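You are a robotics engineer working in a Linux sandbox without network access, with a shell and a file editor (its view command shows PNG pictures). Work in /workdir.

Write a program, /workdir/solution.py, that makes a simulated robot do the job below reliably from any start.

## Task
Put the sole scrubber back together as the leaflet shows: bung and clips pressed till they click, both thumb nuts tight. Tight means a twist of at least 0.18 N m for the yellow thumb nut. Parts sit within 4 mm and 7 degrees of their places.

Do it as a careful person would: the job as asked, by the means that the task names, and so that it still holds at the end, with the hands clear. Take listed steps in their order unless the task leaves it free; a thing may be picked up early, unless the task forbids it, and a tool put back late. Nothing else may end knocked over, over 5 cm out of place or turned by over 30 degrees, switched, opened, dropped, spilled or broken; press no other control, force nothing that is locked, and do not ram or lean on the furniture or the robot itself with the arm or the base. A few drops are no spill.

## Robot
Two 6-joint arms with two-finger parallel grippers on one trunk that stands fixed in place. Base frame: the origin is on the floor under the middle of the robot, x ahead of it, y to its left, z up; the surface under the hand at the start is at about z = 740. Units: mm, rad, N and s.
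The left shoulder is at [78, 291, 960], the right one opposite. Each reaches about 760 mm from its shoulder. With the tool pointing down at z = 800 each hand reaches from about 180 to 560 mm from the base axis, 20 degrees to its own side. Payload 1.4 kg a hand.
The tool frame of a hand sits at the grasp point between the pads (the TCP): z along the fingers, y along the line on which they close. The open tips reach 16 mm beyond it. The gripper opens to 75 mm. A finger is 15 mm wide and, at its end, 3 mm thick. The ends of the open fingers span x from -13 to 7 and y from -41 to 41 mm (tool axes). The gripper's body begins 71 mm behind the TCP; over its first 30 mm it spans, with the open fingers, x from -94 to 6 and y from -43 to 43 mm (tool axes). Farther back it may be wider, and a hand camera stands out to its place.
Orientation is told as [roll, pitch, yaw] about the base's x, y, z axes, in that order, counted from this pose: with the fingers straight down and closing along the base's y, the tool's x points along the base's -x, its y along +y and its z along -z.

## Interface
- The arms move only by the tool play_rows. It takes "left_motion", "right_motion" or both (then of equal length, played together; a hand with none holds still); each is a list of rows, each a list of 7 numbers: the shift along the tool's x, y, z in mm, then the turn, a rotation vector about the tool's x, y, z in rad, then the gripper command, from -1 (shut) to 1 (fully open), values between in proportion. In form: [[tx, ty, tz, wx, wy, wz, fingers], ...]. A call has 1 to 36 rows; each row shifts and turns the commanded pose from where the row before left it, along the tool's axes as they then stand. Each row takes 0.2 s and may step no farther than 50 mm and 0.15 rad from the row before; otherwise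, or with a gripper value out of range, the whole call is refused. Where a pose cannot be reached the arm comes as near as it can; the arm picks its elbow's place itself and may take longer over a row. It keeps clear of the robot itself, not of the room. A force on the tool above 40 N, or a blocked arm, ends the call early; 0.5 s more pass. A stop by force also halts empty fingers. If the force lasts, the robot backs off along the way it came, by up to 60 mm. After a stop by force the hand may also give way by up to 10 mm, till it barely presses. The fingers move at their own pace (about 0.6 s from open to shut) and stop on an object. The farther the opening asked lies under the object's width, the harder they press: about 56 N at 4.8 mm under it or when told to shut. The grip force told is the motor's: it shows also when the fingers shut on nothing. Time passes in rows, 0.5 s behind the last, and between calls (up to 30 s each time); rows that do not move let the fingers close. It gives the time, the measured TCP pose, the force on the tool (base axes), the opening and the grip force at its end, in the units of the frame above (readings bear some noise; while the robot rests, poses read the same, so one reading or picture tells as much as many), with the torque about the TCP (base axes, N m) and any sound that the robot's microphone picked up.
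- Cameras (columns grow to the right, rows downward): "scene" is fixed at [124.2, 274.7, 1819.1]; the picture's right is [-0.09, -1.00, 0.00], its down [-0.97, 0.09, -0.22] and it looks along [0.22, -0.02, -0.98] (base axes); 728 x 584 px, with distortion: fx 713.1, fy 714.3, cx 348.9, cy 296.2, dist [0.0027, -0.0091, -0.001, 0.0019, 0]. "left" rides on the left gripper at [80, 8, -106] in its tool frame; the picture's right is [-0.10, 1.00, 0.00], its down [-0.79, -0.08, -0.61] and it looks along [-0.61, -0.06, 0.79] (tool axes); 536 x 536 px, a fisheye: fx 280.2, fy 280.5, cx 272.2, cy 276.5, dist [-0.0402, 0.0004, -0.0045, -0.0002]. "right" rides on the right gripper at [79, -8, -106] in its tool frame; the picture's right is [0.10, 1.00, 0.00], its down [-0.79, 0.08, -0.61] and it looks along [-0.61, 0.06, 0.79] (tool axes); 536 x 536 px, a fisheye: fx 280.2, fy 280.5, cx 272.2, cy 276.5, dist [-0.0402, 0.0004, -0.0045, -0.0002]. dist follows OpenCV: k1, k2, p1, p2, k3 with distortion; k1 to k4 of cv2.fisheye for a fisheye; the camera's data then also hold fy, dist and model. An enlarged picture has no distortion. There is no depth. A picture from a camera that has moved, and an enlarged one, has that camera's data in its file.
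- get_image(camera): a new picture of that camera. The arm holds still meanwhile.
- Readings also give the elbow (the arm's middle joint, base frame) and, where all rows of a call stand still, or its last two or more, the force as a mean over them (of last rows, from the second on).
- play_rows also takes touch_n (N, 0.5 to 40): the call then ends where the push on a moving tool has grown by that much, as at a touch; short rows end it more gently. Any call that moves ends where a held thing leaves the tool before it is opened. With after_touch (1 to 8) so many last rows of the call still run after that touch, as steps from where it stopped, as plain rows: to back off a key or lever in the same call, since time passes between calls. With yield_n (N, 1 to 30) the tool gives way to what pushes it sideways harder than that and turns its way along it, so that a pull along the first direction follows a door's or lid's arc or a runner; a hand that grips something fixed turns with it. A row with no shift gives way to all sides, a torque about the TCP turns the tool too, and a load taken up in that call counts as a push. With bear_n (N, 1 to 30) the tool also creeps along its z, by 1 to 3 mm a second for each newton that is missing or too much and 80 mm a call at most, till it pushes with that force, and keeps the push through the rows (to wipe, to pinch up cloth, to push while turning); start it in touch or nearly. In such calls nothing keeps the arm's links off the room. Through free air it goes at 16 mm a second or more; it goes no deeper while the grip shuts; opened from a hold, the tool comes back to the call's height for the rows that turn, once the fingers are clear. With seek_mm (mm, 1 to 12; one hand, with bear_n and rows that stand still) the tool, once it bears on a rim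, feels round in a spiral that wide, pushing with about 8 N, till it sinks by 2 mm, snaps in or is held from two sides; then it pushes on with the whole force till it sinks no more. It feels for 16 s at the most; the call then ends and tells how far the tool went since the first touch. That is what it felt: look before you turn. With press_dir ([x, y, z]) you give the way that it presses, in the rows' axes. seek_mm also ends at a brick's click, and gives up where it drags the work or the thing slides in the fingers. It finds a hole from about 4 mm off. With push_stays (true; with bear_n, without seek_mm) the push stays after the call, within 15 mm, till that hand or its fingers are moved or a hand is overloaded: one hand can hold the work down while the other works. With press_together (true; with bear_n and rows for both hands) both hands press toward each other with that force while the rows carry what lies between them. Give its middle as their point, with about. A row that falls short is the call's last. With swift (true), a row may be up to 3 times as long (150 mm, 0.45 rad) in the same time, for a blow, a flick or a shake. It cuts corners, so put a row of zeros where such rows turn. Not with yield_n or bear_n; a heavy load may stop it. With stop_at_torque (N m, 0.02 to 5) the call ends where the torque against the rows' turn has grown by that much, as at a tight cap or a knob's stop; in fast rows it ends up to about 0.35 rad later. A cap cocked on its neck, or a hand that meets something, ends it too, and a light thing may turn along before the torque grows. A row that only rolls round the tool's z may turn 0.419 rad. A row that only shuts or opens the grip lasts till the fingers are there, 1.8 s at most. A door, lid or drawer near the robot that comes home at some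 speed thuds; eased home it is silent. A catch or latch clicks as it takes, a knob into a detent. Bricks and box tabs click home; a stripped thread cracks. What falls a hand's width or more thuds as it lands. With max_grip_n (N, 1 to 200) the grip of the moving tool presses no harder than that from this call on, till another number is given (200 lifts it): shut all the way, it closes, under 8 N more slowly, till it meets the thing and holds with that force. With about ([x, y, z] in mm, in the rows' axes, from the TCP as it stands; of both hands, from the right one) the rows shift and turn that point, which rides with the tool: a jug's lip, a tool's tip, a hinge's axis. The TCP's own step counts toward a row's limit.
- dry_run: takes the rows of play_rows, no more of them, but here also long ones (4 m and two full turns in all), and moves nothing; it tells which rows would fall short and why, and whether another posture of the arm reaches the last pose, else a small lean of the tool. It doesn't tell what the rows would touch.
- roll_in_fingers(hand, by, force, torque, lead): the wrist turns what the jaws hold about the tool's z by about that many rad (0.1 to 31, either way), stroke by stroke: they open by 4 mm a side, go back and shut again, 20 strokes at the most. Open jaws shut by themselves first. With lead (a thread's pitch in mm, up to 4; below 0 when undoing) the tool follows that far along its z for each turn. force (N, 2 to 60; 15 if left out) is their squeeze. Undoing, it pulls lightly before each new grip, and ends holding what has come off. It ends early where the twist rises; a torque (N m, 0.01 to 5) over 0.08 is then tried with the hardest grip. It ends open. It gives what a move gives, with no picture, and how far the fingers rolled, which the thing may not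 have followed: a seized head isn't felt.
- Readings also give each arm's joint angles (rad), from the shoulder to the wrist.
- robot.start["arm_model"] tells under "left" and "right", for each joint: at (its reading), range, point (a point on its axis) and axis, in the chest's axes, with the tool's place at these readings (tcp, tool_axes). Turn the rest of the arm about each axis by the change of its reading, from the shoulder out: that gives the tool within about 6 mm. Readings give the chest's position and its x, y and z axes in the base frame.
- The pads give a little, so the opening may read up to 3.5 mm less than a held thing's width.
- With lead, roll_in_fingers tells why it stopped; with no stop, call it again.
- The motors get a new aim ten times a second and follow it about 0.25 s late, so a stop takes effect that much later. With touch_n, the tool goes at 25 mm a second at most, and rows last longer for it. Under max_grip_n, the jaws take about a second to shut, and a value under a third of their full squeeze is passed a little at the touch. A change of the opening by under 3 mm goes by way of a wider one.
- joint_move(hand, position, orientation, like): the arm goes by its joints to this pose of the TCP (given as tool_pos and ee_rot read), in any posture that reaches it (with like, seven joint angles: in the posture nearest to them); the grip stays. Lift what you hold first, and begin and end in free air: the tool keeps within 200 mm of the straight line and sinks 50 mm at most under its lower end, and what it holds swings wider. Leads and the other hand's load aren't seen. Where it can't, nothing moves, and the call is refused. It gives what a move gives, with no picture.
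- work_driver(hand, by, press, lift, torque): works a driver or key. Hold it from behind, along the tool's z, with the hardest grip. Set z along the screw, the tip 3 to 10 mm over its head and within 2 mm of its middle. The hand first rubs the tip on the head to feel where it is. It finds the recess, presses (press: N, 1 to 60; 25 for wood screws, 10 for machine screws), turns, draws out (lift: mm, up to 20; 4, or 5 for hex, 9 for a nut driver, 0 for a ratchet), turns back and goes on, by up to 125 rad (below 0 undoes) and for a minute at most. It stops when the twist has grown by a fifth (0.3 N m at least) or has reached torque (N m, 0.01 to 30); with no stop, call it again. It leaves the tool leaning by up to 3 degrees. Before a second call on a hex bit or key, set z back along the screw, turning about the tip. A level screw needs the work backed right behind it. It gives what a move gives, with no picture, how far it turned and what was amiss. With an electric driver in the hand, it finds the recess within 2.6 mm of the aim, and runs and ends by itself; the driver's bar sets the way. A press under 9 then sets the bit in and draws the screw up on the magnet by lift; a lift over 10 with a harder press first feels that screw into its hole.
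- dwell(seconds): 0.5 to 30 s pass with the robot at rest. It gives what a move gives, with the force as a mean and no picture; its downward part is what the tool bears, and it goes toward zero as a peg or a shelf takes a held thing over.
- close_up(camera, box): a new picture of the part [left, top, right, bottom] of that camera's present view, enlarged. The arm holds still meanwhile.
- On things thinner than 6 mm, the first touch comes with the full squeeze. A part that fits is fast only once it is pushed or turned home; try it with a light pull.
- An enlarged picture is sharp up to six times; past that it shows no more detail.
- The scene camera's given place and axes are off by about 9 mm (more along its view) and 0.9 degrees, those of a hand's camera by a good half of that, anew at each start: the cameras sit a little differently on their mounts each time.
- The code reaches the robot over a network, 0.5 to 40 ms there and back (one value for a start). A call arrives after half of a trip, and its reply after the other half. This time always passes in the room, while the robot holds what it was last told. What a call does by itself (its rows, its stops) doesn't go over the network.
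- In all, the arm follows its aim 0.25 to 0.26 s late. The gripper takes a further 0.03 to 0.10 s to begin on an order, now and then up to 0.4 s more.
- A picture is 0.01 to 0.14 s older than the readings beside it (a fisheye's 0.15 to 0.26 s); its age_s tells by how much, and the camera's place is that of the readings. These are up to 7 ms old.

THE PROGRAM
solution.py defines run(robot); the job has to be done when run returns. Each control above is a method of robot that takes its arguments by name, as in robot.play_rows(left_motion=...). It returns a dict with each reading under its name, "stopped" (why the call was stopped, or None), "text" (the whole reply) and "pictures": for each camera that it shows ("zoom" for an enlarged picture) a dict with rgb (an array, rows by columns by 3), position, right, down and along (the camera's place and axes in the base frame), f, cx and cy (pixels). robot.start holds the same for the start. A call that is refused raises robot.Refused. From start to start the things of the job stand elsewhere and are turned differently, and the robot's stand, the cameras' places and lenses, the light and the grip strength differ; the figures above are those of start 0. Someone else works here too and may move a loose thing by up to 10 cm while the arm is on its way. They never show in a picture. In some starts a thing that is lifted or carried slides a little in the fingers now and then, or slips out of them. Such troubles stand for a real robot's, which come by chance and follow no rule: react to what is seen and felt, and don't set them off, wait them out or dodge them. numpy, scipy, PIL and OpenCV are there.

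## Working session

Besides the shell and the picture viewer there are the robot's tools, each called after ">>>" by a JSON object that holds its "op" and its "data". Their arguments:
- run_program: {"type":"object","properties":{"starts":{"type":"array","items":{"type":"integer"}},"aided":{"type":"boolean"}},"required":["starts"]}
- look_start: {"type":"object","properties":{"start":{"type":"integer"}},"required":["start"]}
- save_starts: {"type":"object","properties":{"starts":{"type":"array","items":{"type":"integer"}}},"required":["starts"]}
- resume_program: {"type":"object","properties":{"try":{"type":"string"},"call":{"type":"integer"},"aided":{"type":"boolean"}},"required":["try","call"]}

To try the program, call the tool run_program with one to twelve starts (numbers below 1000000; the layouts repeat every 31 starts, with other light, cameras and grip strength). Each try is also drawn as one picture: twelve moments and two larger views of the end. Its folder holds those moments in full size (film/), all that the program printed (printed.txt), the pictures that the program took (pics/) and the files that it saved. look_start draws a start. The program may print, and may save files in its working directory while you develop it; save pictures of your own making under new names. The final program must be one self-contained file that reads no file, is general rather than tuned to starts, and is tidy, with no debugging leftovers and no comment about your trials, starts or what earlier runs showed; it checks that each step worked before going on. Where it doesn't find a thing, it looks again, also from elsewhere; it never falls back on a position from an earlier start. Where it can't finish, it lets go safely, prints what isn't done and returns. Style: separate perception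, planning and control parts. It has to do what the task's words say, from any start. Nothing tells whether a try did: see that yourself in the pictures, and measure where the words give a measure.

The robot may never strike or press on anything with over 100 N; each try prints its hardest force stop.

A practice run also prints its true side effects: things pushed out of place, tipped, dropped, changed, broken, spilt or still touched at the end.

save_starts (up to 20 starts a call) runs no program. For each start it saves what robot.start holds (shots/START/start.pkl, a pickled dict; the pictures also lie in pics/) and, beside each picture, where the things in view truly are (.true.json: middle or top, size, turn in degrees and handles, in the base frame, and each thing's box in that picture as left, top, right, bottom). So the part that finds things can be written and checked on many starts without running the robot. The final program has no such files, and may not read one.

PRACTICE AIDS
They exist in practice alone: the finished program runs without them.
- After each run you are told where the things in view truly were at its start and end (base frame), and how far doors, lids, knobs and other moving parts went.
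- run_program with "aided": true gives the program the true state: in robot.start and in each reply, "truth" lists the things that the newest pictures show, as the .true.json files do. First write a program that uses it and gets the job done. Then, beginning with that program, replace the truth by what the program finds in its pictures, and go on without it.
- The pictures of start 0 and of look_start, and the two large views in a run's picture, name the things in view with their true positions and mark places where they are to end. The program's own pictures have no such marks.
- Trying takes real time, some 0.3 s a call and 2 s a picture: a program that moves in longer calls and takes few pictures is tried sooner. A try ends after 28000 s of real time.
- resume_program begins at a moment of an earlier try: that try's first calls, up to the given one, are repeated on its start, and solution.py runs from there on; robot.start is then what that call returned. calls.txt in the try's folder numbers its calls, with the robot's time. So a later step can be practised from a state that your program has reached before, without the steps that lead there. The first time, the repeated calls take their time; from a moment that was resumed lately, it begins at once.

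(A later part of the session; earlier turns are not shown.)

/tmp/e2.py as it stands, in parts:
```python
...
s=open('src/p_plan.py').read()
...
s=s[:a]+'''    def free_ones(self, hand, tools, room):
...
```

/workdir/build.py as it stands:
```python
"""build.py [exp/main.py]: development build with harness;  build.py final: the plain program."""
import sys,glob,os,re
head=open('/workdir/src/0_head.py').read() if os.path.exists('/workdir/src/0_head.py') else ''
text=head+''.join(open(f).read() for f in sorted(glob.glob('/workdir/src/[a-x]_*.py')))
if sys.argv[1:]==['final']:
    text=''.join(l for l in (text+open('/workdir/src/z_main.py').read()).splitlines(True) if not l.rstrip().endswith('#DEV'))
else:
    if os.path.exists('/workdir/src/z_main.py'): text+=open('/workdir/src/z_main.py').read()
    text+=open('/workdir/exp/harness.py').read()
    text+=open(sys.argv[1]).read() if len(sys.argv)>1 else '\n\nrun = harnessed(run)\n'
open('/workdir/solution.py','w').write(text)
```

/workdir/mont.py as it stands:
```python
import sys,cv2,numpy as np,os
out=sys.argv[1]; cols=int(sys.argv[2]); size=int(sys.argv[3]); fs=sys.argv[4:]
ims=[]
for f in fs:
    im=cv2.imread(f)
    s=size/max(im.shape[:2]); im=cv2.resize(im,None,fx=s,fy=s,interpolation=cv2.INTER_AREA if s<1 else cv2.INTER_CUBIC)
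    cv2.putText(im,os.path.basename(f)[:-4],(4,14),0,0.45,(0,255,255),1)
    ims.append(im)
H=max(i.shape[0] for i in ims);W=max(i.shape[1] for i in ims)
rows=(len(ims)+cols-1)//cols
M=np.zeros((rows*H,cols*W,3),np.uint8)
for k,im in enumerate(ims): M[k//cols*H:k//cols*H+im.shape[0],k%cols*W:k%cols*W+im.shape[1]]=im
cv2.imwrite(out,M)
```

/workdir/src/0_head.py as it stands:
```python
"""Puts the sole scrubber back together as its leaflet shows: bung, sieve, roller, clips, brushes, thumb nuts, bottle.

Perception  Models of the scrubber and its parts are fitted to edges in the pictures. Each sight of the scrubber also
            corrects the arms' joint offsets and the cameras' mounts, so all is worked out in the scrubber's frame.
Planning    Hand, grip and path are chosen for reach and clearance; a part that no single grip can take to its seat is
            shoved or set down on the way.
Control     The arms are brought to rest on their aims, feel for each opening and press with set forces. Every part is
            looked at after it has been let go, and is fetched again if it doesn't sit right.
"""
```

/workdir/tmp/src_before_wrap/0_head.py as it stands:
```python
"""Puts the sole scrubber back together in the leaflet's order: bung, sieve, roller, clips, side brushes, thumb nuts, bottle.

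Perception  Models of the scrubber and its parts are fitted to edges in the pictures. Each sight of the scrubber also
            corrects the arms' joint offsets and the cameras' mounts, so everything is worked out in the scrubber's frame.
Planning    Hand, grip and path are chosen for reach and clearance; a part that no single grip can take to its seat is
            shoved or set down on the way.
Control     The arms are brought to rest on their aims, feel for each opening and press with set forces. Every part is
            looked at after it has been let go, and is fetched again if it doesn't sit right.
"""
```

```bash
cd /workdir && cat > t109.py <<'E'
import pickle,glob,sys
for r in sorted(glob.glob(sys.argv[1])):
    D=pickle.load(open(r+'/log.pkl','rb'))
    h=[(c,str(x['heard'])) for c,n,kw,x in D['log'] if x.get('heard')]
    lost=[c for c,n,kw,x in D['log'] if x.get('stopped') and 'left the tool' in x['stopped']]
    print(r[5:],' '.join(f'{c}:{s}' for c,s in h),'LOST' if lost else '',lost or '')
E
python3 t109.py 'runs/025_*'; python3 build.py final; python3 chk.py; grep -n -i "DEV\|note(\|trial\|layout\|earlier run\|open(\|pickle\|truth\|debug\|checkpoint\|print(" solution.py | cut -c1-160; grep -n "#" solution.py | grep -v "# ====" | cut -c1-150; head -30 runs/025_start278/calls.txt; grep -v "s play_rows$\|s dry_run$\|s get_image$\|s close_up$" runs/025_start278/calls.txt | head
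```

```text
025_start248 74:snap 188:snap 260:snap  
025_start254 90:snap 236:snap 272:snap  
025_start257 88:snap 252:snap 332:snap 334:pop 335:snap  
025_start258 76:snap 186:snap 232:snap  
025_start266 68:snap 206:snap 246:snap 249:pop 262:snap 266:pop 282:snap  
025_start269 76:snap 276:snap 352:snap  
025_start272 78:snap 212:snap 215:pop 234:snap 238:pop 310:snap 366:snap  
025_start273 72:snap 188:snap 226:snap  
025_start275 72:snap 267:snap 342:snap  
025_start276 92:snap 210:snap 298:snap 300:pop 301:snap  
025_start277 76:snap 196:snap 230:snap  
025_start278 78:snap 260:snap 326:snap  
undefined []
unused ['BUNG', '__doc__', 'run']
long lines 0 120
1427:            self.note(thing)
1429:    def note(self, new):
2949:        print(f"Stopped early: {trouble}. Not done: {', '.join(kind.name for kind in remaining)}.")
27:# Geometry
185:# The robot keeps some balls round its open hand (middle, radius) off its own body (boxes with a margin).
371:# Perception: fitting shapes to pictures
747:# What the things look like
748:#
749:# The work frame lies in the middle of the scrubber's top face, with x toward the soap ring and y toward the studs.
750:# A part's frame lies in the middle of its underside, the roller's in the middle of its axle.
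782:# A finger from tip to root: tool z, x of its back edge, and its inner and outer face's distance from the pad.
842:# The leaflet's frame lies under the middle of its lower edge. Each drawing: middle, half size and darkness.
849:# The scrubber is screwed to its table, which stands against a wall with a rail.
981:# Perception: where the hands and cameras truly are
1113:# Perception: finding things
1458:# Planning
2147:# Control: arms and cameras
2379:# Control: moving about and looking round
2551:# Control: taking and setting parts
2773:# Control: thumb nuts
2846:# The job
1 2.0 s dry_run
2 6.7 s play_rows
3 6.7 s dry_run
4 10.7 s play_rows
5 10.7 s get_image
6 10.8 s dry_run
7 13.8 s play_rows
8 13.8 s get_image
9 13.9 s dry_run
10 20.3 s play_rows
11 20.3 s get_image
12 20.5 s dry_run
13 22.6 s play_rows
14 22.6 s get_image
15 22.8 s dry_run
16 27.5 s play_rows
17 27.6 s get_image
18 27.7 s dry_run
19 34.2 s play_rows
20 34.2 s get_image
21 35.6 s dry_run
22 40.9 s play_rows
23 40.9 s get_image
24 41.1 s dry_run
25 43.8 s play_rows
26 43.8 s get_image
27 44.0 s dry_run
28 48.3 s play_rows
29 48.3 s get_image
30 48.5 s dry_run
```

```bash
cd /workdir && cp solution.py tmp/final_v1.py && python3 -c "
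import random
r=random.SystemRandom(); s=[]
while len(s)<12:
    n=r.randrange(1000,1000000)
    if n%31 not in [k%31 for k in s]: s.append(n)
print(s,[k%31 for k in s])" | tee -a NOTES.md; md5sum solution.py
```

```text
[742919, 707940, 472931, 208306, 511670, 197037, 869575, 741591, 657709, 57025, 927975, 559987] [4, 24, 26, 17, 15, 1, 25, 9, 13, 16, 21, 3]
11efe9c19d1983dc3c7d189d1eeda5f4  solution.py
```

>>> {"op": "run_program", "data": {"starts": [742919,707940,472931,208306,511670,197037,869575,741591,657709,57025,927975,559987]}}

```text
start 742919: the program ran to its end; ended at 1065 s after 742 calls; force stops 0; side effects: none; picture: runs/026_start742919/film.png
truly, at the start (base frame, mm): steel sieve middle [260.0, 345.0, 748.0], turned -34.0 degrees; blue roller brush middle [469.0, 357.0, 771.0], turned -84.0 degrees; green soap bottle middle [334.0, -127.0, 782.0], turned -1.0 degrees; black side brush middle [587.0, -86.0, 767.0], turned 19.0 degrees; black side brush middle [432.0, -134.0, 771.0], turned -16.0 degrees; red drain bung middle [389.0, 349.0, 760.0], turned -84.0 degrees; orange axle clip middle [585.0, 82.0, 753.0], turned 121.0 degrees; yellow thumb nut middle [285.0, -195.0, 748.0], turned -155.0 degrees; orange axle clip middle [396.0, -204.0, 753.0], turned -164.0 degrees; yellow thumb nut middle [286.0, -40.0, 748.0], turned -175.0 degrees; wooden draining board middle [436.0, 353.0, 748.0], turned -84.0 degrees
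truly, at the end (base frame, mm): steel sieve middle [380.0, 41.0, 786.0], turned -90.0 degrees; blue roller brush middle [381.0, 40.0, 820.0], turned -90.0 degrees; green soap bottle middle [367.0, -73.0, 854.0], turned -30.0 degrees; black side brush middle [470.0, 125.0, 843.0], turned -24.0 degrees; black side brush middle [470.0, -45.0, 843.0], turned -70.0 degrees; orange axle clip middle [381.0, 106.0, 826.0], turned 89.0 degrees; yellow thumb nut middle [470.0, 125.0, 879.0], turned -117.0 degrees; orange axle clip middle [381.0, -26.0, 826.0], turned -90.0 degrees; yellow thumb nut middle [470.0, -45.0, 879.0], turned 121.0 degrees; left cork footbed middle [335.0, 612.0, 747.0], turned 0.0 degrees; red instep strap middle [475.0, 605.0, 772.0], turned 0.0 degrees; right sandal sole middle [380.0, 725.0, 748.0], turned 0.0 degrees; wooden draining board middle [436.0, 354.0, 748.0], turned -85.0 degrees

start 707940: the program ran to its end; ended at 1158 s after 854 calls; force stops 0; side effects: none; picture: runs/026_start707940/film.png
truly, at the start (base frame, mm): steel sieve middle [330.0, 271.0, 748.0], turned 32.0 degrees; blue roller brush middle [523.0, 365.0, 771.0], turned -90.0 degrees; green soap bottle middle [673.0, 58.0, 782.0], turned -63.0 degrees; black side brush middle [594.0, 26.0, 767.0], turned -107.0 degrees; black side brush middle [521.0, -250.0, 767.0], turned 19.0 degrees; red drain bung middle [442.0, 365.0, 760.0], turned -90.0 degrees; orange axle clip middle [308.0, -83.0, 753.0], turned -35.0 degrees; yellow thumb nut middle [431.0, -112.0, 748.0], turned -157.0 degrees; orange axle clip middle [358.0, -157.0, 753.0], turned -35.0 degrees; yellow thumb nut middle [571.0, -75.0, 748.0], turned 128.0 degrees
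truly, at the end (base frame, mm): steel sieve middle [430.0, 91.0, 786.0], turned 90.0 degrees; blue roller brush middle [431.0, 89.0, 820.0], turned 90.0 degrees; green soap bottle middle [417.0, -23.0, 854.0], turned -96.0 degrees; black side brush middle [520.0, 175.0, 843.0], turned -87.0 degrees; black side brush middle [520.0, 5.0, 843.0], turned 49.0 degrees; orange axle clip middle [431.0, 156.0, 826.0], turned 90.0 degrees; yellow thumb nut middle [520.0, 5.0, 879.0], turned -179.0 degrees; orange axle clip middle [431.0, 24.0, 826.0], turned 90.0 degrees; yellow thumb nut middle [520.0, 175.0, 879.0], turned 82.0 degrees; left cork footbed middle [385.0, 662.0, 747.0], turned 0.0 degrees; wooden draining board middle [490.0, 365.0, 748.0], turned -90.0 degrees

start 472931: the program ran to its end; ended at 514 s after 358 calls; force stops 0; side effects: scrub roller on the floor; picture: runs/026_start472931/film.png
truly, at the start (base frame, mm): steel sieve middle [571.0, -31.0, 748.0], turned 23.0 degrees; blue roller brush middle [690.0, -180.0, 771.0], turned -134.0 degrees; green soap bottle middle [307.0, -623.0, 782.0], turned 99.0 degrees; black side brush middle [415.0, -549.0, 767.0], turned 143.0 degrees; black side brush middle [274.0, -458.0, 767.0], turned -174.0 degrees; red drain bung middle [632.0, -123.0, 760.0], turned -134.0 degrees; orange axle clip middle [432.0, -132.0, 753.0], turned -180.0 degrees; yellow thumb nut middle [246.0, -575.0, 748.0], turned -140.0 degrees; orange axle clip middle [645.0, -288.0, 753.0], turned 123.0 degrees; yellow thumb nut middle [335.0, -306.0, 748.0], turned -173.0 degrees
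truly, at the end (base frame, mm): steel sieve middle [438.0, -312.0, 786.0], turned 45.0 degrees; blue roller brush middle [174.0, -918.0, 24.0], turned -68.0 degrees; green soap bottle middle [307.0, -622.0, 782.0], turned 99.0 degrees; black side brush middle [415.0, -549.0, 767.0], turned 143.0 degrees; black side brush middle [274.0, -453.0, 767.0], turned -173.0 degrees; orange axle clip middle [432.0, -132.0, 753.0], turned -180.0 degrees; yellow thumb nut middle [321.0, -485.0, 748.0], turned -63.0 degrees; orange axle clip middle [645.0, -288.0, 753.0], turned 123.0 degrees; yellow thumb nut middle [335.0, -306.0, 748.0], turned -173.0 degrees
Stopped early: no roller brush was found where a hand can take it. Not done: roller brush, axle clip, axle clip, side brush, side brush, thumb nut, thumb nut, soap bottle.

start 208306: the program ran to its end; ended at 1363 s after 1072 calls; force stops 1, the hardest at 40 N; side effects: none; picture: runs/026_start208306/film.png
truly, at the start (base frame, mm): steel sieve middle [558.0, 156.0, 748.0], turned 45.0 degrees; blue roller brush middle [740.0, 85.0, 771.0], turned -130.0 degrees; green soap bottle middle [357.0, -149.0, 782.0], turned -94.0 degrees; black side brush middle [442.0, -417.0, 767.0], turned 110.0 degrees; black side brush middle [383.0, -285.0, 767.0], turned -131.0 degrees; red drain bung middle [678.0, 138.0, 760.0], turned -130.0 degrees; orange axle clip middle [704.0, 249.0, 753.0], turned 27.0 degrees; yellow thumb nut middle [256.0, -214.0, 748.0], turned 57.0 degrees; orange axle clip middle [470.0, -210.0, 753.0], turned 72.0 degrees; yellow thumb nut middle [510.0, 72.0, 748.0], turned 142.0 degrees
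truly, at the end (base frame, mm): steel sieve middle [509.0, -29.0, 786.0], turned 45.0 degrees; blue roller brush middle [510.0, -29.0, 820.0], turned 45.0 degrees; green soap bottle middle [420.0, -100.0, 854.0], turned -94.0 degrees; black side brush middle [633.0, -32.0, 843.0], turned 149.0 degrees; black side brush middle [513.0, -152.0, 843.0], turned 100.0 degrees; orange axle clip middle [556.0, 18.0, 826.0], turned 45.0 degrees; yellow thumb nut middle [513.0, -152.0, 879.0], turned 121.0 degrees; orange axle clip middle [463.0, -76.0, 826.0], turned 45.0 degrees; yellow thumb nut middle [633.0, -32.0, 879.0], turned 100.0 degrees

start 511670: the program ran to its end; ended at 1295 s after 948 calls; force stops 0; side effects: none; picture: runs/026_start511670/film.png
truly, at the start (base frame, mm): steel sieve middle [439.0, -88.0, 748.0], turned -141.0 degrees; blue roller brush middle [569.0, -184.0, 764.0], turned 133.0 degrees; green soap bottle middle [259.0, -392.0, 782.0], turned 9.0 degrees; black side brush middle [230.0, -565.0, 767.0], turned -111.0 degrees; black side brush middle [495.0, -439.0, 767.0], turned 30.0 degrees; red drain bung middle [625.0, -80.0, 760.0], turned -135.0 degrees; orange axle clip middle [293.0, -201.0, 753.0], turned 29.0 degrees; yellow thumb nut middle [364.0, -545.0, 748.0], turned -38.0 degrees; orange axle clip middle [173.0, -483.0, 753.0], turned -9.0 degrees; yellow thumb nut middle [190.0, -342.0, 748.0], turned -104.0 degrees
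truly, at the end (base frame, mm): steel sieve middle [402.0, -276.0, 786.0], turned 45.0 degrees; blue roller brush middle [404.0, -277.0, 820.0], turned -135.0 degrees; green soap bottle middle [314.0, -347.0, 854.0], turned -24.0 degrees; black side brush middle [526.0, -279.0, 843.0], turned -81.0 degrees; black side brush middle [407.0, -400.0, 843.0], turned 60.0 degrees; orange axle clip middle [450.0, -230.0, 826.0], turned 44.0 degrees; yellow thumb nut middle [527.0, -279.0, 879.0], turned -25.0 degrees; orange axle clip middle [357.0, -323.0, 826.0], turned 46.0 degrees; yellow thumb nut middle [407.0, -400.0, 879.0], turned -31.0 degrees

start 197037: the program ran to its end; ended at 1081 s after 751 calls; force stops 0; side effects: none; picture: runs/026_start197037/film.png
truly, at the start (base frame, mm): steel sieve middle [239.0, 344.0, 748.0], turned -10.0 degrees; blue roller brush middle [424.0, 326.0, 771.0], turned 91.0 degrees; green soap bottle middle [453.0, -247.0, 782.0], turned -76.0 degrees; black side brush middle [511.0, -8.0, 767.0], turned -133.0 degrees; black side brush middle [321.0, -264.0, 767.0], turned -139.0 degrees; red drain bung middle [342.0, 315.0, 760.0], turned -90.0 degrees; orange axle clip middle [238.0, -181.0, 753.0], turned -123.0 degrees; yellow thumb nut middle [226.0, 22.0, 748.0], turned -1.0 degrees; orange axle clip middle [389.0, -170.0, 753.0], turned 25.0 degrees; yellow thumb nut middle [241.0, -123.0, 748.0], turned 60.0 degrees; wooden draining board middle [390.0, 315.0, 748.0], turned -90.0 degrees; leaflet middle [557.0, 281.0, 883.0], turned -88.0 degrees
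truly, at the end (base frame, mm): steel sieve middle [330.0, 41.0, 786.0], turned -90.0 degrees; blue roller brush middle [331.0, 39.0, 820.0], turned -90.0 degrees; green soap bottle middle [317.0, -74.0, 854.0], turned -28.0 degrees; black side brush middle [420.0, 125.0, 843.0], turned -146.0 degrees; black side brush middle [420.0, -45.0, 843.0], turned -125.0 degrees; orange axle clip middle [331.0, -26.0, 826.0], turned 90.0 degrees; yellow thumb nut middle [420.0, 125.0, 879.0], turned -34.0 degrees; orange axle clip middle [331.0, 106.0, 826.0], turned 90.0 degrees; yellow thumb nut middle [420.0, -45.0, 879.0], turned -137.0 degrees; left cork footbed middle [285.0, 612.0, 747.0], turned 0.0 degrees; red instep strap middle [425.0, 605.0, 772.0], turned 0.0 degrees; wooden draining board middle [390.0, 315.0, 748.0], turned -90.0 degrees

start 869575: the program ran to its end; ended at 2212 s after 1150 calls; force stops 0; side effects: none; picture: runs/026_start869575/film.png
truly, at the start (base frame, mm): steel sieve middle [374.0, 382.0, 748.0], turned -177.0 degrees; blue roller brush middle [570.0, 326.0, 771.0], turned -89.0 degrees; green soap bottle middle [496.0, -165.0, 782.0], turned -103.0 degrees; black side brush middle [358.0, -148.0, 767.0], turned -146.0 degrees; black side brush middle [509.0, -313.0, 767.0], turned 130.0 degrees; red drain bung middle [489.0, 325.0, 760.0], turned -89.0 degrees; orange axle clip middle [352.0, 77.0, 753.0], turned -142.0 degrees; yellow thumb nut middle [679.0, 39.0, 748.0], turned 75.0 degrees; orange axle clip middle [417.0, 169.0, 753.0], turned 166.0 degrees; yellow thumb nut middle [362.0, -26.0, 748.0], turned 116.0 degrees; wooden draining board middle [537.0, 326.0, 748.0], turned -89.0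 degrees
truly, at the end (base frame, mm): steel sieve middle [480.0, 41.0, 786.0], turned 90.0 degrees; blue roller brush middle [481.0, 39.0, 820.0], turned 90.0 degrees; green soap bottle middle [467.0, -73.0, 854.0], turned -86.0 degrees; black side brush middle [570.0, 125.0, 843.0], turned -96.0 degrees; black side brush middle [570.0, -45.0, 843.0], turned 159.0 degrees; orange axle clip middle [481.0, 106.0, 826.0], turned 89.0 degrees; yellow thumb nut middle [570.0, -45.0, 879.0], turned -31.0 degrees; orange axle clip middle [481.0, -26.0, 826.0], turned 90.0 degrees; yellow thumb nut middle [570.0, 125.0, 879.0], turned 120.0 degrees; left cork footbed middle [435.0, 612.0, 747.0], turned 0.0 degrees

start 741591: the program ran to its end; ended at 1061 s after 797 calls; force stops 0; side effects: none; picture: runs/026_start741591/film.png
truly, at the start (base frame, mm): steel sieve middle [278.0, 336.0, 748.0], turned -148.0 degrees; blue roller brush middle [464.0, 363.0, 775.0], turned 75.0 degrees; green soap bottle middle [649.0, -23.0, 782.0], turned 47.0 degrees; black side brush middle [328.0, -232.0, 767.0], turned -1.0 degrees; black side brush middle [516.0, -296.0, 767.0], turned 24.0 degrees; red drain bung middle [391.0, 335.0, 760.0], turned -84.0 degrees; orange axle clip middle [261.0, -5.0, 753.0], turned 130.0 degrees; yellow thumb nut middle [413.0, -273.0, 748.0], turned -50.0 degrees; orange axle clip middle [493.0, 222.0, 753.0], turned 34.0 degrees; yellow thumb nut middle [293.0, -74.0, 748.0], turned 69.0 degrees; left cork footbed middle [335.0, 612.0, 747.0], turned 0.0 degrees; red instep strap middle [475.0, 605.0, 772.0], turned 0.0 degrees; wooden draining board middle [439.0, 339.0, 748.0], turned -84.0 degrees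; right sandal sole middle [380.0, 725.0, 748.0], turned 0.0 degrees; leaflet middle [616.0, 326.0, 883.0], turned -89.0 degrees
truly, at the end (base frame, mm): steel sieve middle [380.0, 41.0, 786.0], turned -90.0 degrees; blue roller brush middle [381.0, 39.0, 820.0], turned -90.0 degrees; green soap bottle middle [367.0, -73.0, 854.0], turned 33.0 degrees; black side brush middle [470.0, 124.0, 843.0], turned 133.0 degrees; black side brush middle [470.0, -45.0, 843.0], turned 54.0 degrees; orange axle clip middle [381.0, 106.0, 826.0], turned -90.0 degrees; yellow thumb nut middle [470.0, -45.0, 879.0], turned -27.0 degrees; orange axle clip middle [381.0, -26.0, 826.0], turned -90.0 degrees; yellow thumb nut middle [470.0, 125.0, 879.0], turned -168.0 degrees; left cork footbed middle [335.0, 612.0, 747.0], turned 0.0 degrees; red instep strap middle [475.0, 605.0, 772.0], turned 0.0 degrees; right sandal sole middle [380.0, 725.0, 748.0], turned 0.0 degrees; wooden draining board middle [439.0, 340.0, 748.0], turned -85.0 degrees

start 657709: the program ran to its end; ended at 1082 s after 797 calls; force stops 0; side effects: none; picture: runs/026_start657709/film.png
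truly, at the start (base frame, mm): steel sieve middle [271.0, 287.0, 748.0], turned 99.0 degrees; blue roller brush middle [375.0, 630.0, 771.0], turned -83.0 degrees; green soap bottle middle [491.0, 21.0, 782.0], turned -115.0 degrees; black side brush middle [355.0, -17.0, 767.0], turned -175.0 degrees; black side brush middle [317.0, 175.0, 767.0], turned -103.0 degrees; red drain bung middle [294.0, 620.0, 760.0], turned -83.0 degrees; orange axle clip middle [261.0, 483.0, 753.0], turned -168.0 degrees; yellow thumb nut middle [493.0, 101.0, 748.0], turned -18.0 degrees; orange axle clip middle [546.0, 262.0, 748.0], turned -17.0 degrees; yellow thumb nut middle [271.0, 71.0, 748.0], turned 134.0 degrees; wooden draining board middle [342.0, 626.0, 748.0], turned -83.0 degrees; leaflet middle [603.0, 654.0, 883.0], turned -89.0 degrees
truly, at the end (base frame, mm): steel sieve middle [380.0, 339.0, 786.0], turned 90.0 degrees; blue roller brush middle [381.0, 339.0, 820.0], turned -90.0 degrees; green soap bottle middle [367.0, 227.0, 854.0], turned -102.0 degrees; black side brush middle [470.0, 425.0, 843.0], turned -114.0 degrees; black side brush middle [469.0, 255.0, 843.0], turned -146.0 degrees; orange axle clip middle [381.0, 406.0, 826.0], turned -90.0 degrees; yellow thumb nut middle [470.0, 425.0, 879.0], turned -15.0 degrees; orange axle clip middle [381.0, 274.0, 826.0], turned 90.0 degrees; yellow thumb nut middle [470.0, 255.0, 879.0], turned -179.0 degrees; wooden draining board middle [342.0, 626.0, 748.0], turned -83.0 degrees

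start 57025: the program ran to its end; ended at 920 s after 681 calls; force stops 0; side effects: none; picture: runs/026_start57025/film.png
truly, at the start (base frame, mm): steel sieve middle [288.0, 533.0, 748.0], turned -179.0 degrees; blue roller brush middle [473.0, 645.0, 771.0], turned -84.0 degrees; green soap bottle middle [502.0, 175.0, 782.0], turned 114.0 degrees; black side brush middle [267.0, 229.0, 767.0], turned 89.0 degrees; black side brush middle [525.0, 79.0, 767.0], turned 104.0 degrees; red drain bung middle [393.0, 637.0, 760.0], turned -84.0 degrees; orange axle clip middle [416.0, 511.0, 756.0], turned 154.0 degrees; yellow thumb nut middle [265.0, 320.0, 748.0], turned -2.0 degrees; orange axle clip middle [430.0, 136.0, 753.0], turned 69.0 degrees; yellow thumb nut middle [369.0, 152.0, 748.0], turned 160.0 degrees; wooden draining board middle [440.0, 641.0, 748.0], turned -84.0 degrees; leaflet middle [613.0, 593.0, 883.0], turned -89.0 degrees
truly, at the end (base frame, mm): steel sieve middle [380.0, 339.0, 786.0], turned 90.0 degrees; blue roller brush middle [381.0, 341.0, 820.0], turned -90.0 degrees; green soap bottle middle [367.0, 227.0, 854.0], turned -155.0 degrees; black side brush middle [469.0, 425.0, 843.0], turned -179.0 degrees; black side brush middle [470.0, 255.0, 843.0], turned 119.0 degrees; orange axle clip middle [381.0, 274.0, 826.0], turned 90.0 degrees; yellow thumb nut middle [470.0, 425.0, 879.0], turned -85.0 degrees; orange axle clip middle [381.0, 406.0, 826.0], turned 90.0 degrees; yellow thumb nut middle [470.0, 255.0, 879.0], turned -119.0 degrees; wooden draining board middle [443.0, 642.0, 748.0], turned -84.0 degrees

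start 927975: the program ran to its end; ended at 1151 s after 972 calls; force stops 0; side effects: none; picture: runs/026_start927975/film.png
truly, at the start (base frame, mm): steel sieve middle [252.0, 345.0, 748.0], turned 170.0 degrees; blue roller brush middle [466.0, 418.0, 771.0], turned -99.0 degrees; green soap bottle middle [294.0, -105.0, 782.0], turned 62.0 degrees; black side brush middle [577.0, -28.0, 767.0], turned 35.0 degrees; black side brush middle [422.0, -216.0, 767.0], turned 46.0 degrees; red drain bung middle [386.0, 430.0, 760.0], turned -99.0 degrees; orange axle clip middle [288.0, 132.0, 753.0], turned -11.0 degrees; yellow thumb nut middle [276.0, 28.0, 748.0], turned -115.0 degrees; orange axle clip middle [245.0, 114.0, 753.0], turned 119.0 degrees; yellow thumb nut middle [228.0, -46.0, 748.0], turned -72.0 degrees; leaflet middle [613.0, 307.0, 883.0], turned -92.0 degrees; wooden draining board middle [433.0, 423.0, 748.0], turned -99.0 degrees
truly, at the end (base frame, mm): steel sieve middle [380.0, 141.0, 786.0], turned 90.0 degrees; blue roller brush middle [381.0, 139.0, 820.0], turned 90.0 degrees; green soap bottle middle [367.0, 27.0, 854.0], turned 91.0 degrees; black side brush middle [470.0, 225.0, 843.0], turned 21.0 degrees; black side brush middle [470.0, 55.0, 843.0], turned 79.0 degrees; orange axle clip middle [381.0, 206.0, 826.0], turned 90.0 degrees; yellow thumb nut middle [470.0, 55.0, 879.0], turned -175.0 degrees; orange axle clip middle [381.0, 74.0, 826.0], turned 90.0 degrees; yellow thumb nut middle [470.0, 225.0, 879.0], turned 178.0 degrees; left cork footbed middle [335.0, 712.0, 747.0], turned 0.0 degrees; wooden draining board middle [433.0, 423.0, 748.0], turned -99.0 degrees; red instep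 strap middle [475.0, 705.0, 772.0], turned 0.0 degrees

start 559987: the program ran to its end; ended at 950 s after 693 calls; force stops 0; side effects: none; picture: runs/026_start559987/film.png
truly, at the start (base frame, mm): steel sieve middle [319.0, 223.0, 748.0], turned 152.0 degrees; blue roller brush middle [513.0, 293.0, 771.0], turned -86.0 degrees; green soap bottle middle [446.0, -238.0, 782.0], turned -15.0 degrees; black side brush middle [660.0, 38.0, 767.0], turned 102.0 degrees; black side brush middle [425.0, -134.0, 767.0], turned -24.0 degrees; red drain bung middle [432.0, 287.0, 760.0], turned -86.0 degrees; orange axle clip middle [348.0, -62.0, 753.0], turned -42.0 degrees; yellow thumb nut middle [381.0, -269.0, 748.0], turned 51.0 degrees; orange axle clip middle [280.0, -58.0, 753.0], turned -151.0 degrees; yellow thumb nut middle [599.0, -332.0, 748.0], turned 34.0 degrees; wooden draining board middle [480.0, 290.0, 748.0], turned -86.0 degrees
truly, at the end (base frame, mm): steel sieve middle [430.0, 41.0, 786.0], turned 90.0 degrees; blue roller brush middle [431.0, 39.0, 820.0], turned -90.0 degrees; green soap bottle middle [417.0, -73.0, 854.0], turned 1.0 degrees; black side brush middle [520.0, 125.0, 843.0], turned 58.0 degrees; black side brush middle [520.0, -45.0, 843.0], turned -69.0 degrees; orange axle clip middle [431.0, 106.0, 826.0], turned -90.0 degrees; yellow thumb nut middle [520.0, 125.0, 879.0], turned 71.0 degrees; orange axle clip middle [431.0, -26.0, 826.0], turned -90.0 degrees; yellow thumb nut middle [520.0, -45.0, 879.0], turned 26.0 degrees; left cork footbed middle [385.0, 612.0, 747.0], turned 0.0 degrees; red instep strap middle [525.0, 605.0, 772.0], turned 0.0 degrees
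```

View /workdir/runs/026_start472931/film.png

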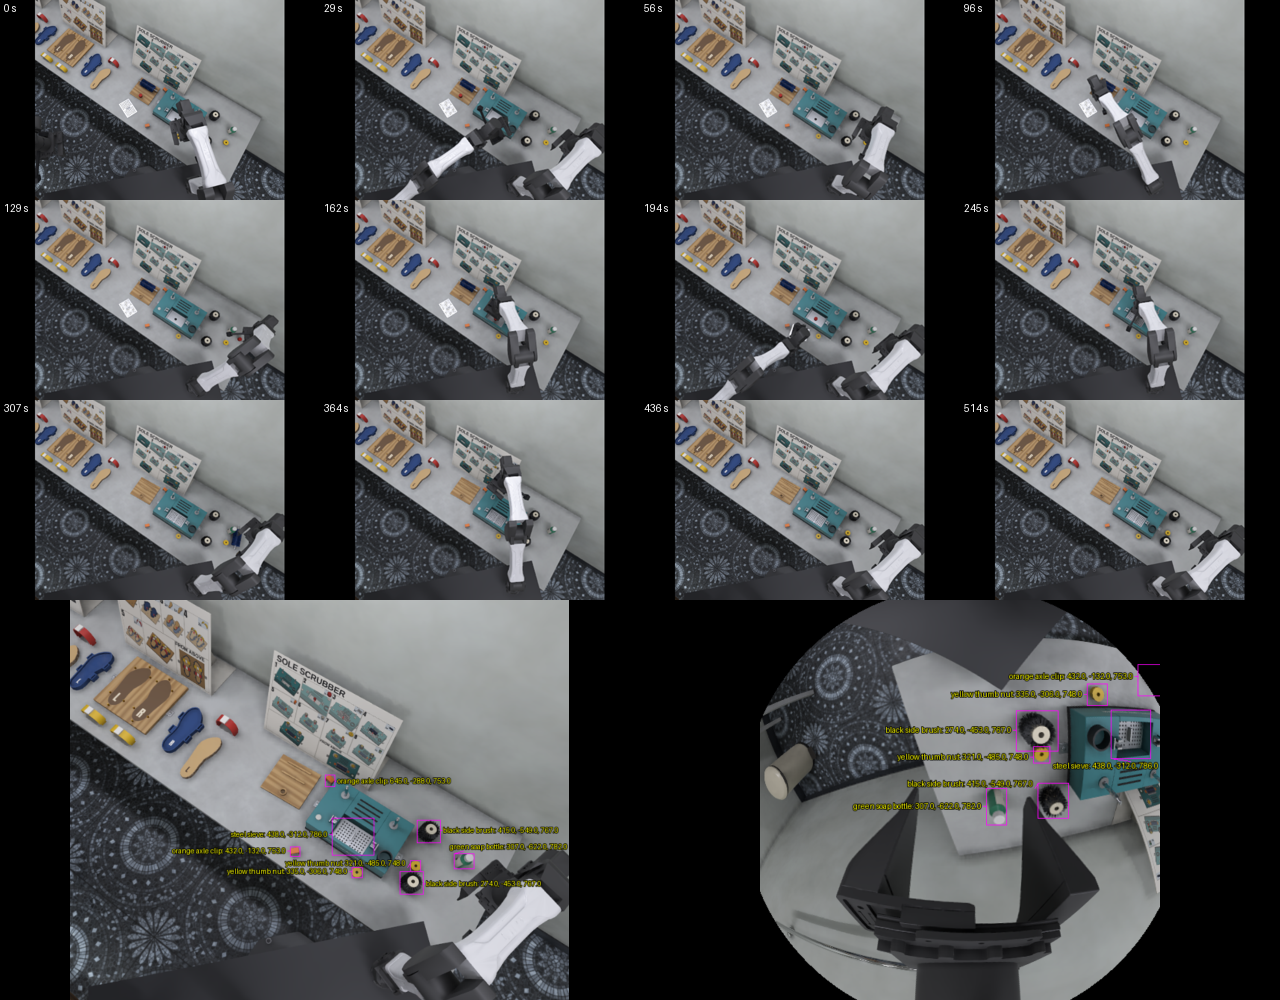

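```bash
cd /workdir; ls runs/026_start472931 runs/026_start472931/film; ls runs/026_start472931/pics | grep png | tr '\n' ' '; awk '{printf "%s:%s:%s ", $1,$2,substr($4,1,3)}' runs/026_start472931/calls.txt | sed 's/[0-9]*:[0-9.]*:dry //g'
```

```text
runs/026_start472931:
calls.txt
film
film.png
pics
printed.txt
solution.py

runs/026_start472931/film:
00_0s.png
01_29s.png
02_56s.png
03_96s.png
04_129s.png
05_162s.png
06_194s.png
07_245s.png
08_307s.png
09_364s.png
10_436s.png
11_514s.png
000_left.png 000_right.png 000_scene.png 006_left.png 010_left.png 014_left.png 020_left.png 024_left.png 028_left.png 031_right.png 035_right.png 039_right.png 042_right.png 046_right.png 049_right.png 050_scene.png 055_right.png 056_zoom.png 072_right.png 073_zoom.png 088_right.png 089_zoom.png 106_right.png 107_zoom.png 125_right.png 126_zoom.png 132_left.png 133_zoom.png 152_left.png 153_zoom.png 173_right.png 174_zoom.png 189_right.png 190_zoom.png 205_right.png 206_zoom.png 210_right.png 211_zoom.png 231_right.png 232_zoom.png 246_right.png 247_zoom.png 275_right.png 278_right.png 279_zoom.png 306_right.png 309_right.png 313_scene.png 316_right.png 319_right.png 323_right.png 326_right.png 329_right.png 333_right.png 336_right.png 339_right.png 342_right.png 350_right.png 353_right.png 357_right.png 360_scene.png 363_right.png 366_right.png 369_right.png 373_right.png 376_right.png 379_right.png 383_right.png 386_right.png 389_right.png 394_right.png 2:5.0:pla 4:9.6:pla 5:9.6:get 7:15.3:pla 8:15.3:get 10:21.4:pla 11:21.4:get 13:29.3:pla 15:30.6:pla 16:30.6:get 18:35.5:pla 19:35.5:get 21:42.5:pla 22:42.5:get 24:47.4:pla 25:47.4:get 27:50.7:pla 28:50.7:get 30:55.8:pla 31:55.8:get 33:59.9:pla 34:59.9:get 36:63.3:pla 37:63.4:get 39:67.9:pla 40:67.9:get 41:70.7:get 43:96.2:pla 44:96.2:get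 45:96.4:clo 47:99.7:pla 49:100.7:pla 51:102.0:pla 52:103.1:pla 54:104.0:pla 56:106.0:pla 58:114.1:pla 59:114.1:get 60:114.1:clo 62:115.7:pla 64:116.6:pla 66:118.4:pla 68:119.3:pla 69:120.5:pla 71:122.2:pla 73:126.2:pla 74:126.2:get 75:126.5:clo 77:130.6:pla 79:131.5:pla 81:132.9:pla 82:134.0:pla 84:134.9:pla 86:136.9:pla 88:144.5:pla 89:144.5:get 90:144.9:clo 92:151.8:pla 94:152.8:pla 96:154.5:pla 98:155.4:pla 100:157.2:pla 102:158.7:pla 103:159.9:pla 105:162.4:pla 106:162.4:get 107:162.5:clo 109:167.1:pla 111:173.1:pla 112:173.1:get 113:173.3:clo 115:175.3:pla 117:176.2:pla 119:177.1:pla 121:178.5:pla 123:179.4:pla 124:180.5:pla 126:181.4:pla 128:183.4:pla 130:186.8:pla 131:186.9:get 132:187.2:clo 134:189.2:pla 136:190.1:pla 138:191.0:pla 140:192.8:pla 142:193.7:pla 143:194.8:pla 145:196.6:pla 147:203.6:pla 149:208.6:pla 150:208.7:get 151:208.9:clo 153:210.9:pla 155:211.8:pla 157:213.2:pla 158:214.3:pla 160:215.2:pla 162:217.2:pla 164:220.0:pla 165:220.0:get 166:220.4:clo 168:222.2:pla 170:223.1:pla 172:227.9:pla 174:229.6:pla 176:230.5:pla 177:231.7:pla 179:233.6:pla 180:233.6:get 181:233.8:clo 183:250.4:pla 184:250.4:get 185:250.9:clo 187:257.1:pla 189:258.1:pla 191:259.4:pla 193:260.3:pla 195:261.2:pla 196:262.9:pla 198:263.8:pla 200:265.7:pla 202:274.7:pla 203:274.8:get 204:274.9:clo 206:276.9:pla 208:277.8:pla 210:279.6:pla 212:280.5:pla 213:281.7:pla 215:283.4:pla 217:286.4:pla 218:286.4:get 219:286.7:clo 221:289.2:pla 223:290.1:pla 225:291.0:pla 227:292.4:pla 229:293.3:pla 231:294.2:pla 232:295.9:pla 234:296.8:pla 236:298.9:pla 238:301.4:pla 239:302.3:pla 240:303.2:pla 242:304.1:pla 244:307.5:pla 245:307.5:get 247:311.4:pla 248:311.4:get 249:311.7:clo 251:313.9:pla 253:314.8:pla 255:315.7:pla 257:317.1:pla 259:318.0:pla 261:318.9:pla 262:320.6:pla 264:321.5:pla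 266:323.6:pla 268:326.6:pla 269:327.5:pla 270:328.6:pla 272:329.5:pla 274:333.0:pla 275:333.0:get 277:339.1:pla 278:339.1:get 280:343.9:pla 281:343.9:get 283:350.1:pla 284:350.1:get 286:358.4:pla 287:358.4:get 289:363.5:pla 290:363.5:get 292:371.6:pla 293:371.6:get 295:377.6:pla 296:377.6:get 298:386.3:pla 299:386.3:get 301:391.0:pla 302:391.0:get 304:394.9:pla 305:394.9:get 307:398.5:pla 308:398.5:get 310:408.2:pla 312:415.9:pla 314:416.8:pla 315:416.8:get 317:424.8:pla 318:424.8:get 320:430.9:pla 321:430.9:get 323:435.7:pla 324:435.7:get 326:442.3:pla 327:442.3:get 329:450.5:pla 330:450.5:get 332:458.4:pla 333:458.4:get 335:465.7:pla 336:465.8:get 338:473.0:pla 339:473.0:get 341:480.4:pla 342:480.4:get 344:484.9:pla 345:484.9:get 347:488.9:pla 348:488.9:get 350:495.6:pla 351:495.6:get 353:505.4:pla 355:507.1:pla 356:507.1:get 358:513.7:pla 
```

```bash
cd /workdir/runs/026_start472931/pics && python3 /workdir/mont.py /workdir/tmp/m.jpg 4 400 231_right.png 232_zoom.png 246_right.png 247_zoom.png 275_right.png 278_right.png 279_zoom.png 306_right.png 309_right.png 313_scene.png ../film/08_307s.png 316_right.png
```

```text
(no output)
```

View /workdir/tmp/m.jpg

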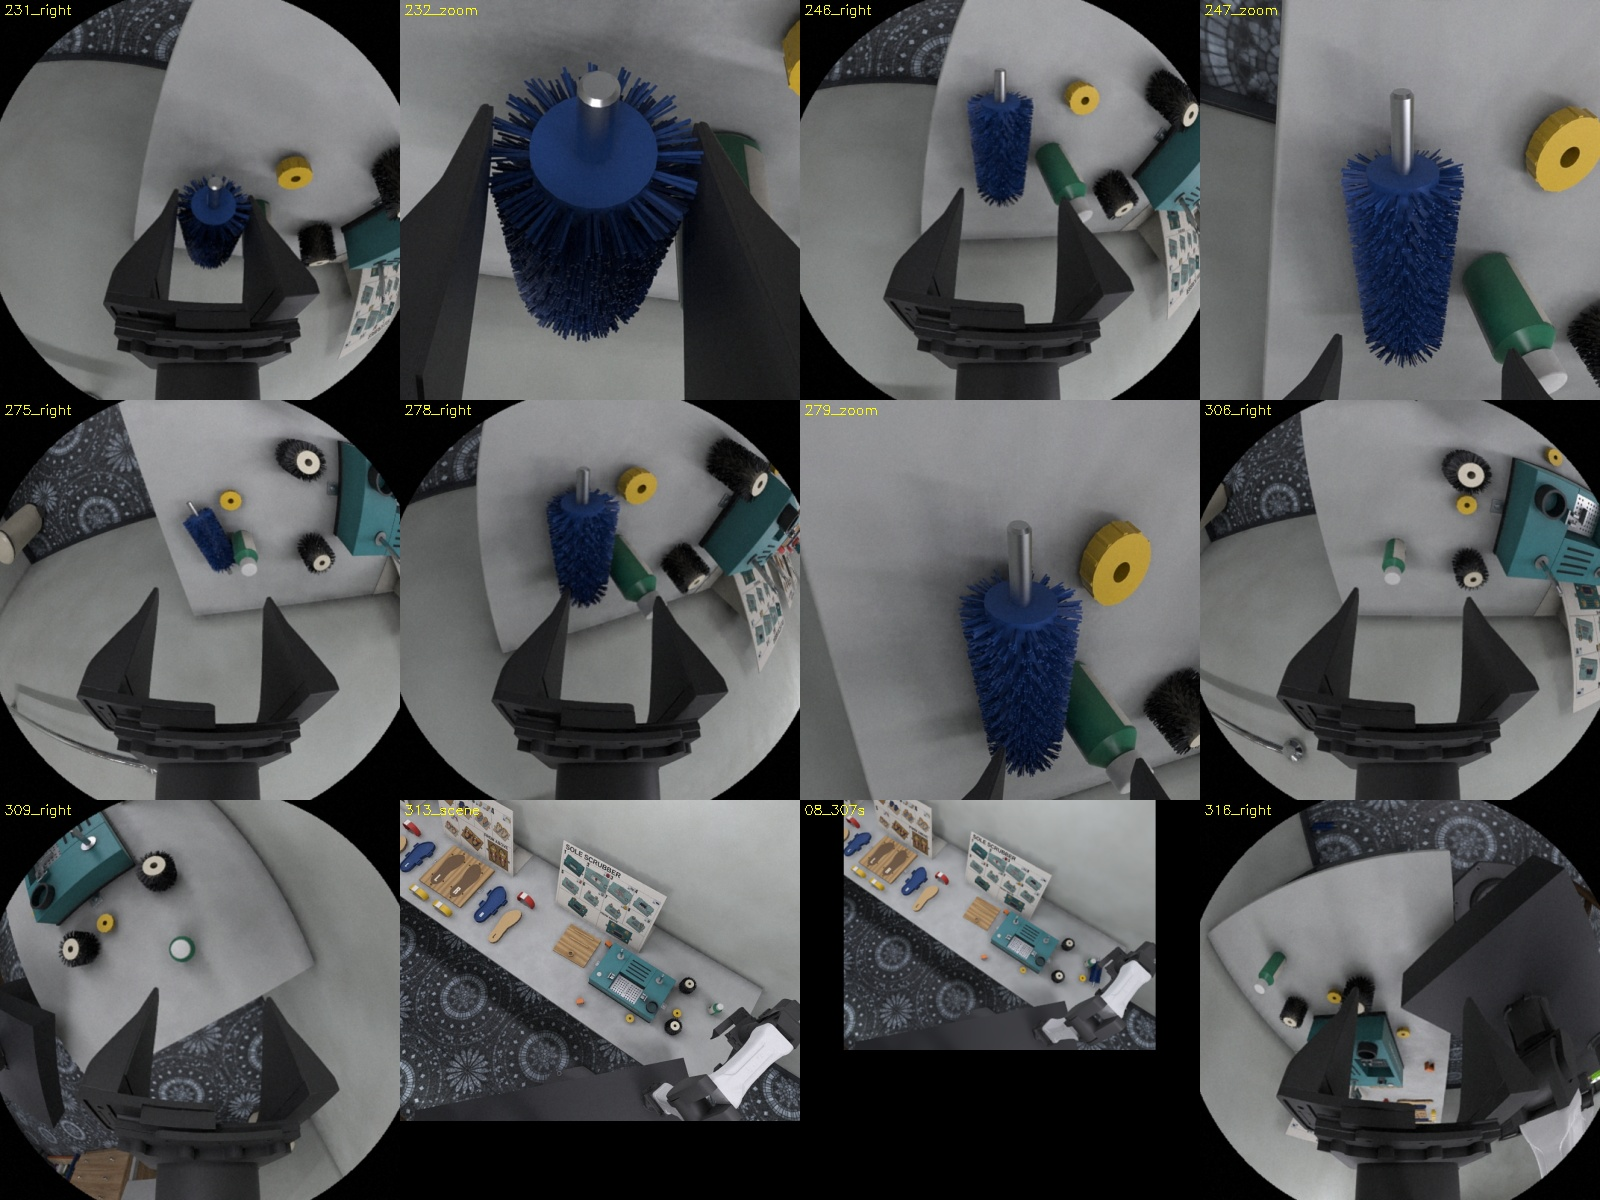

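```bash
cd /workdir && python3 build.py
```

```text
(no output)
```

>>> {"op": "run_program", "data": {"starts": [472931]}}

```text
start 472931: the program ran to its end; ended at 1248 s after 900 calls; force stops 0; side effects: none; picture: runs/027_start472931/film.png
truly, at the start (base frame, mm): steel sieve middle [571.0, -31.0, 748.0], turned 23.0 degrees; blue roller brush middle [690.0, -180.0, 771.0], turned -134.0 degrees; green soap bottle middle [307.0, -623.0, 782.0], turned 99.0 degrees; black side brush middle [415.0, -549.0, 767.0], turned 143.0 degrees; black side brush middle [274.0, -458.0, 767.0], turned -174.0 degrees; red drain bung middle [632.0, -123.0, 760.0], turned -134.0 degrees; orange axle clip middle [432.0, -132.0, 753.0], turned -180.0 degrees; yellow thumb nut middle [246.0, -575.0, 748.0], turned -140.0 degrees; orange axle clip middle [645.0, -288.0, 753.0], turned 123.0 degrees; yellow thumb nut middle [335.0, -306.0, 748.0], turned -173.0 degrees
truly, at the end (base frame, mm): steel sieve middle [438.0, -312.0, 786.0], turned 45.0 degrees; blue roller brush middle [439.0, -311.0, 820.0], turned -135.0 degrees; green soap bottle middle [349.0, -383.0, 854.0], turned 143.0 degrees; black side brush middle [562.0, -315.0, 843.0], turned -156.0 degrees; black side brush middle [442.0, -435.0, 843.0], turned -106.0 degrees; orange axle clip middle [486.0, -265.0, 826.0], turned -136.0 degrees; yellow thumb nut middle [442.0, -435.0, 879.0], turned -63.0 degrees; orange axle clip middle [393.0, -358.0, 826.0], turned -135.0 degrees; yellow thumb nut middle [562.0, -315.0, 879.0], turned -156.0 degrees
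solution.py:3017: RuntimeWarning: divide by zero encountered in scalar divide
  P = np.vstack([s.outline(eye, 3 / shot.scale(pose(solids[0].middle)))[0] for s in solids])
```

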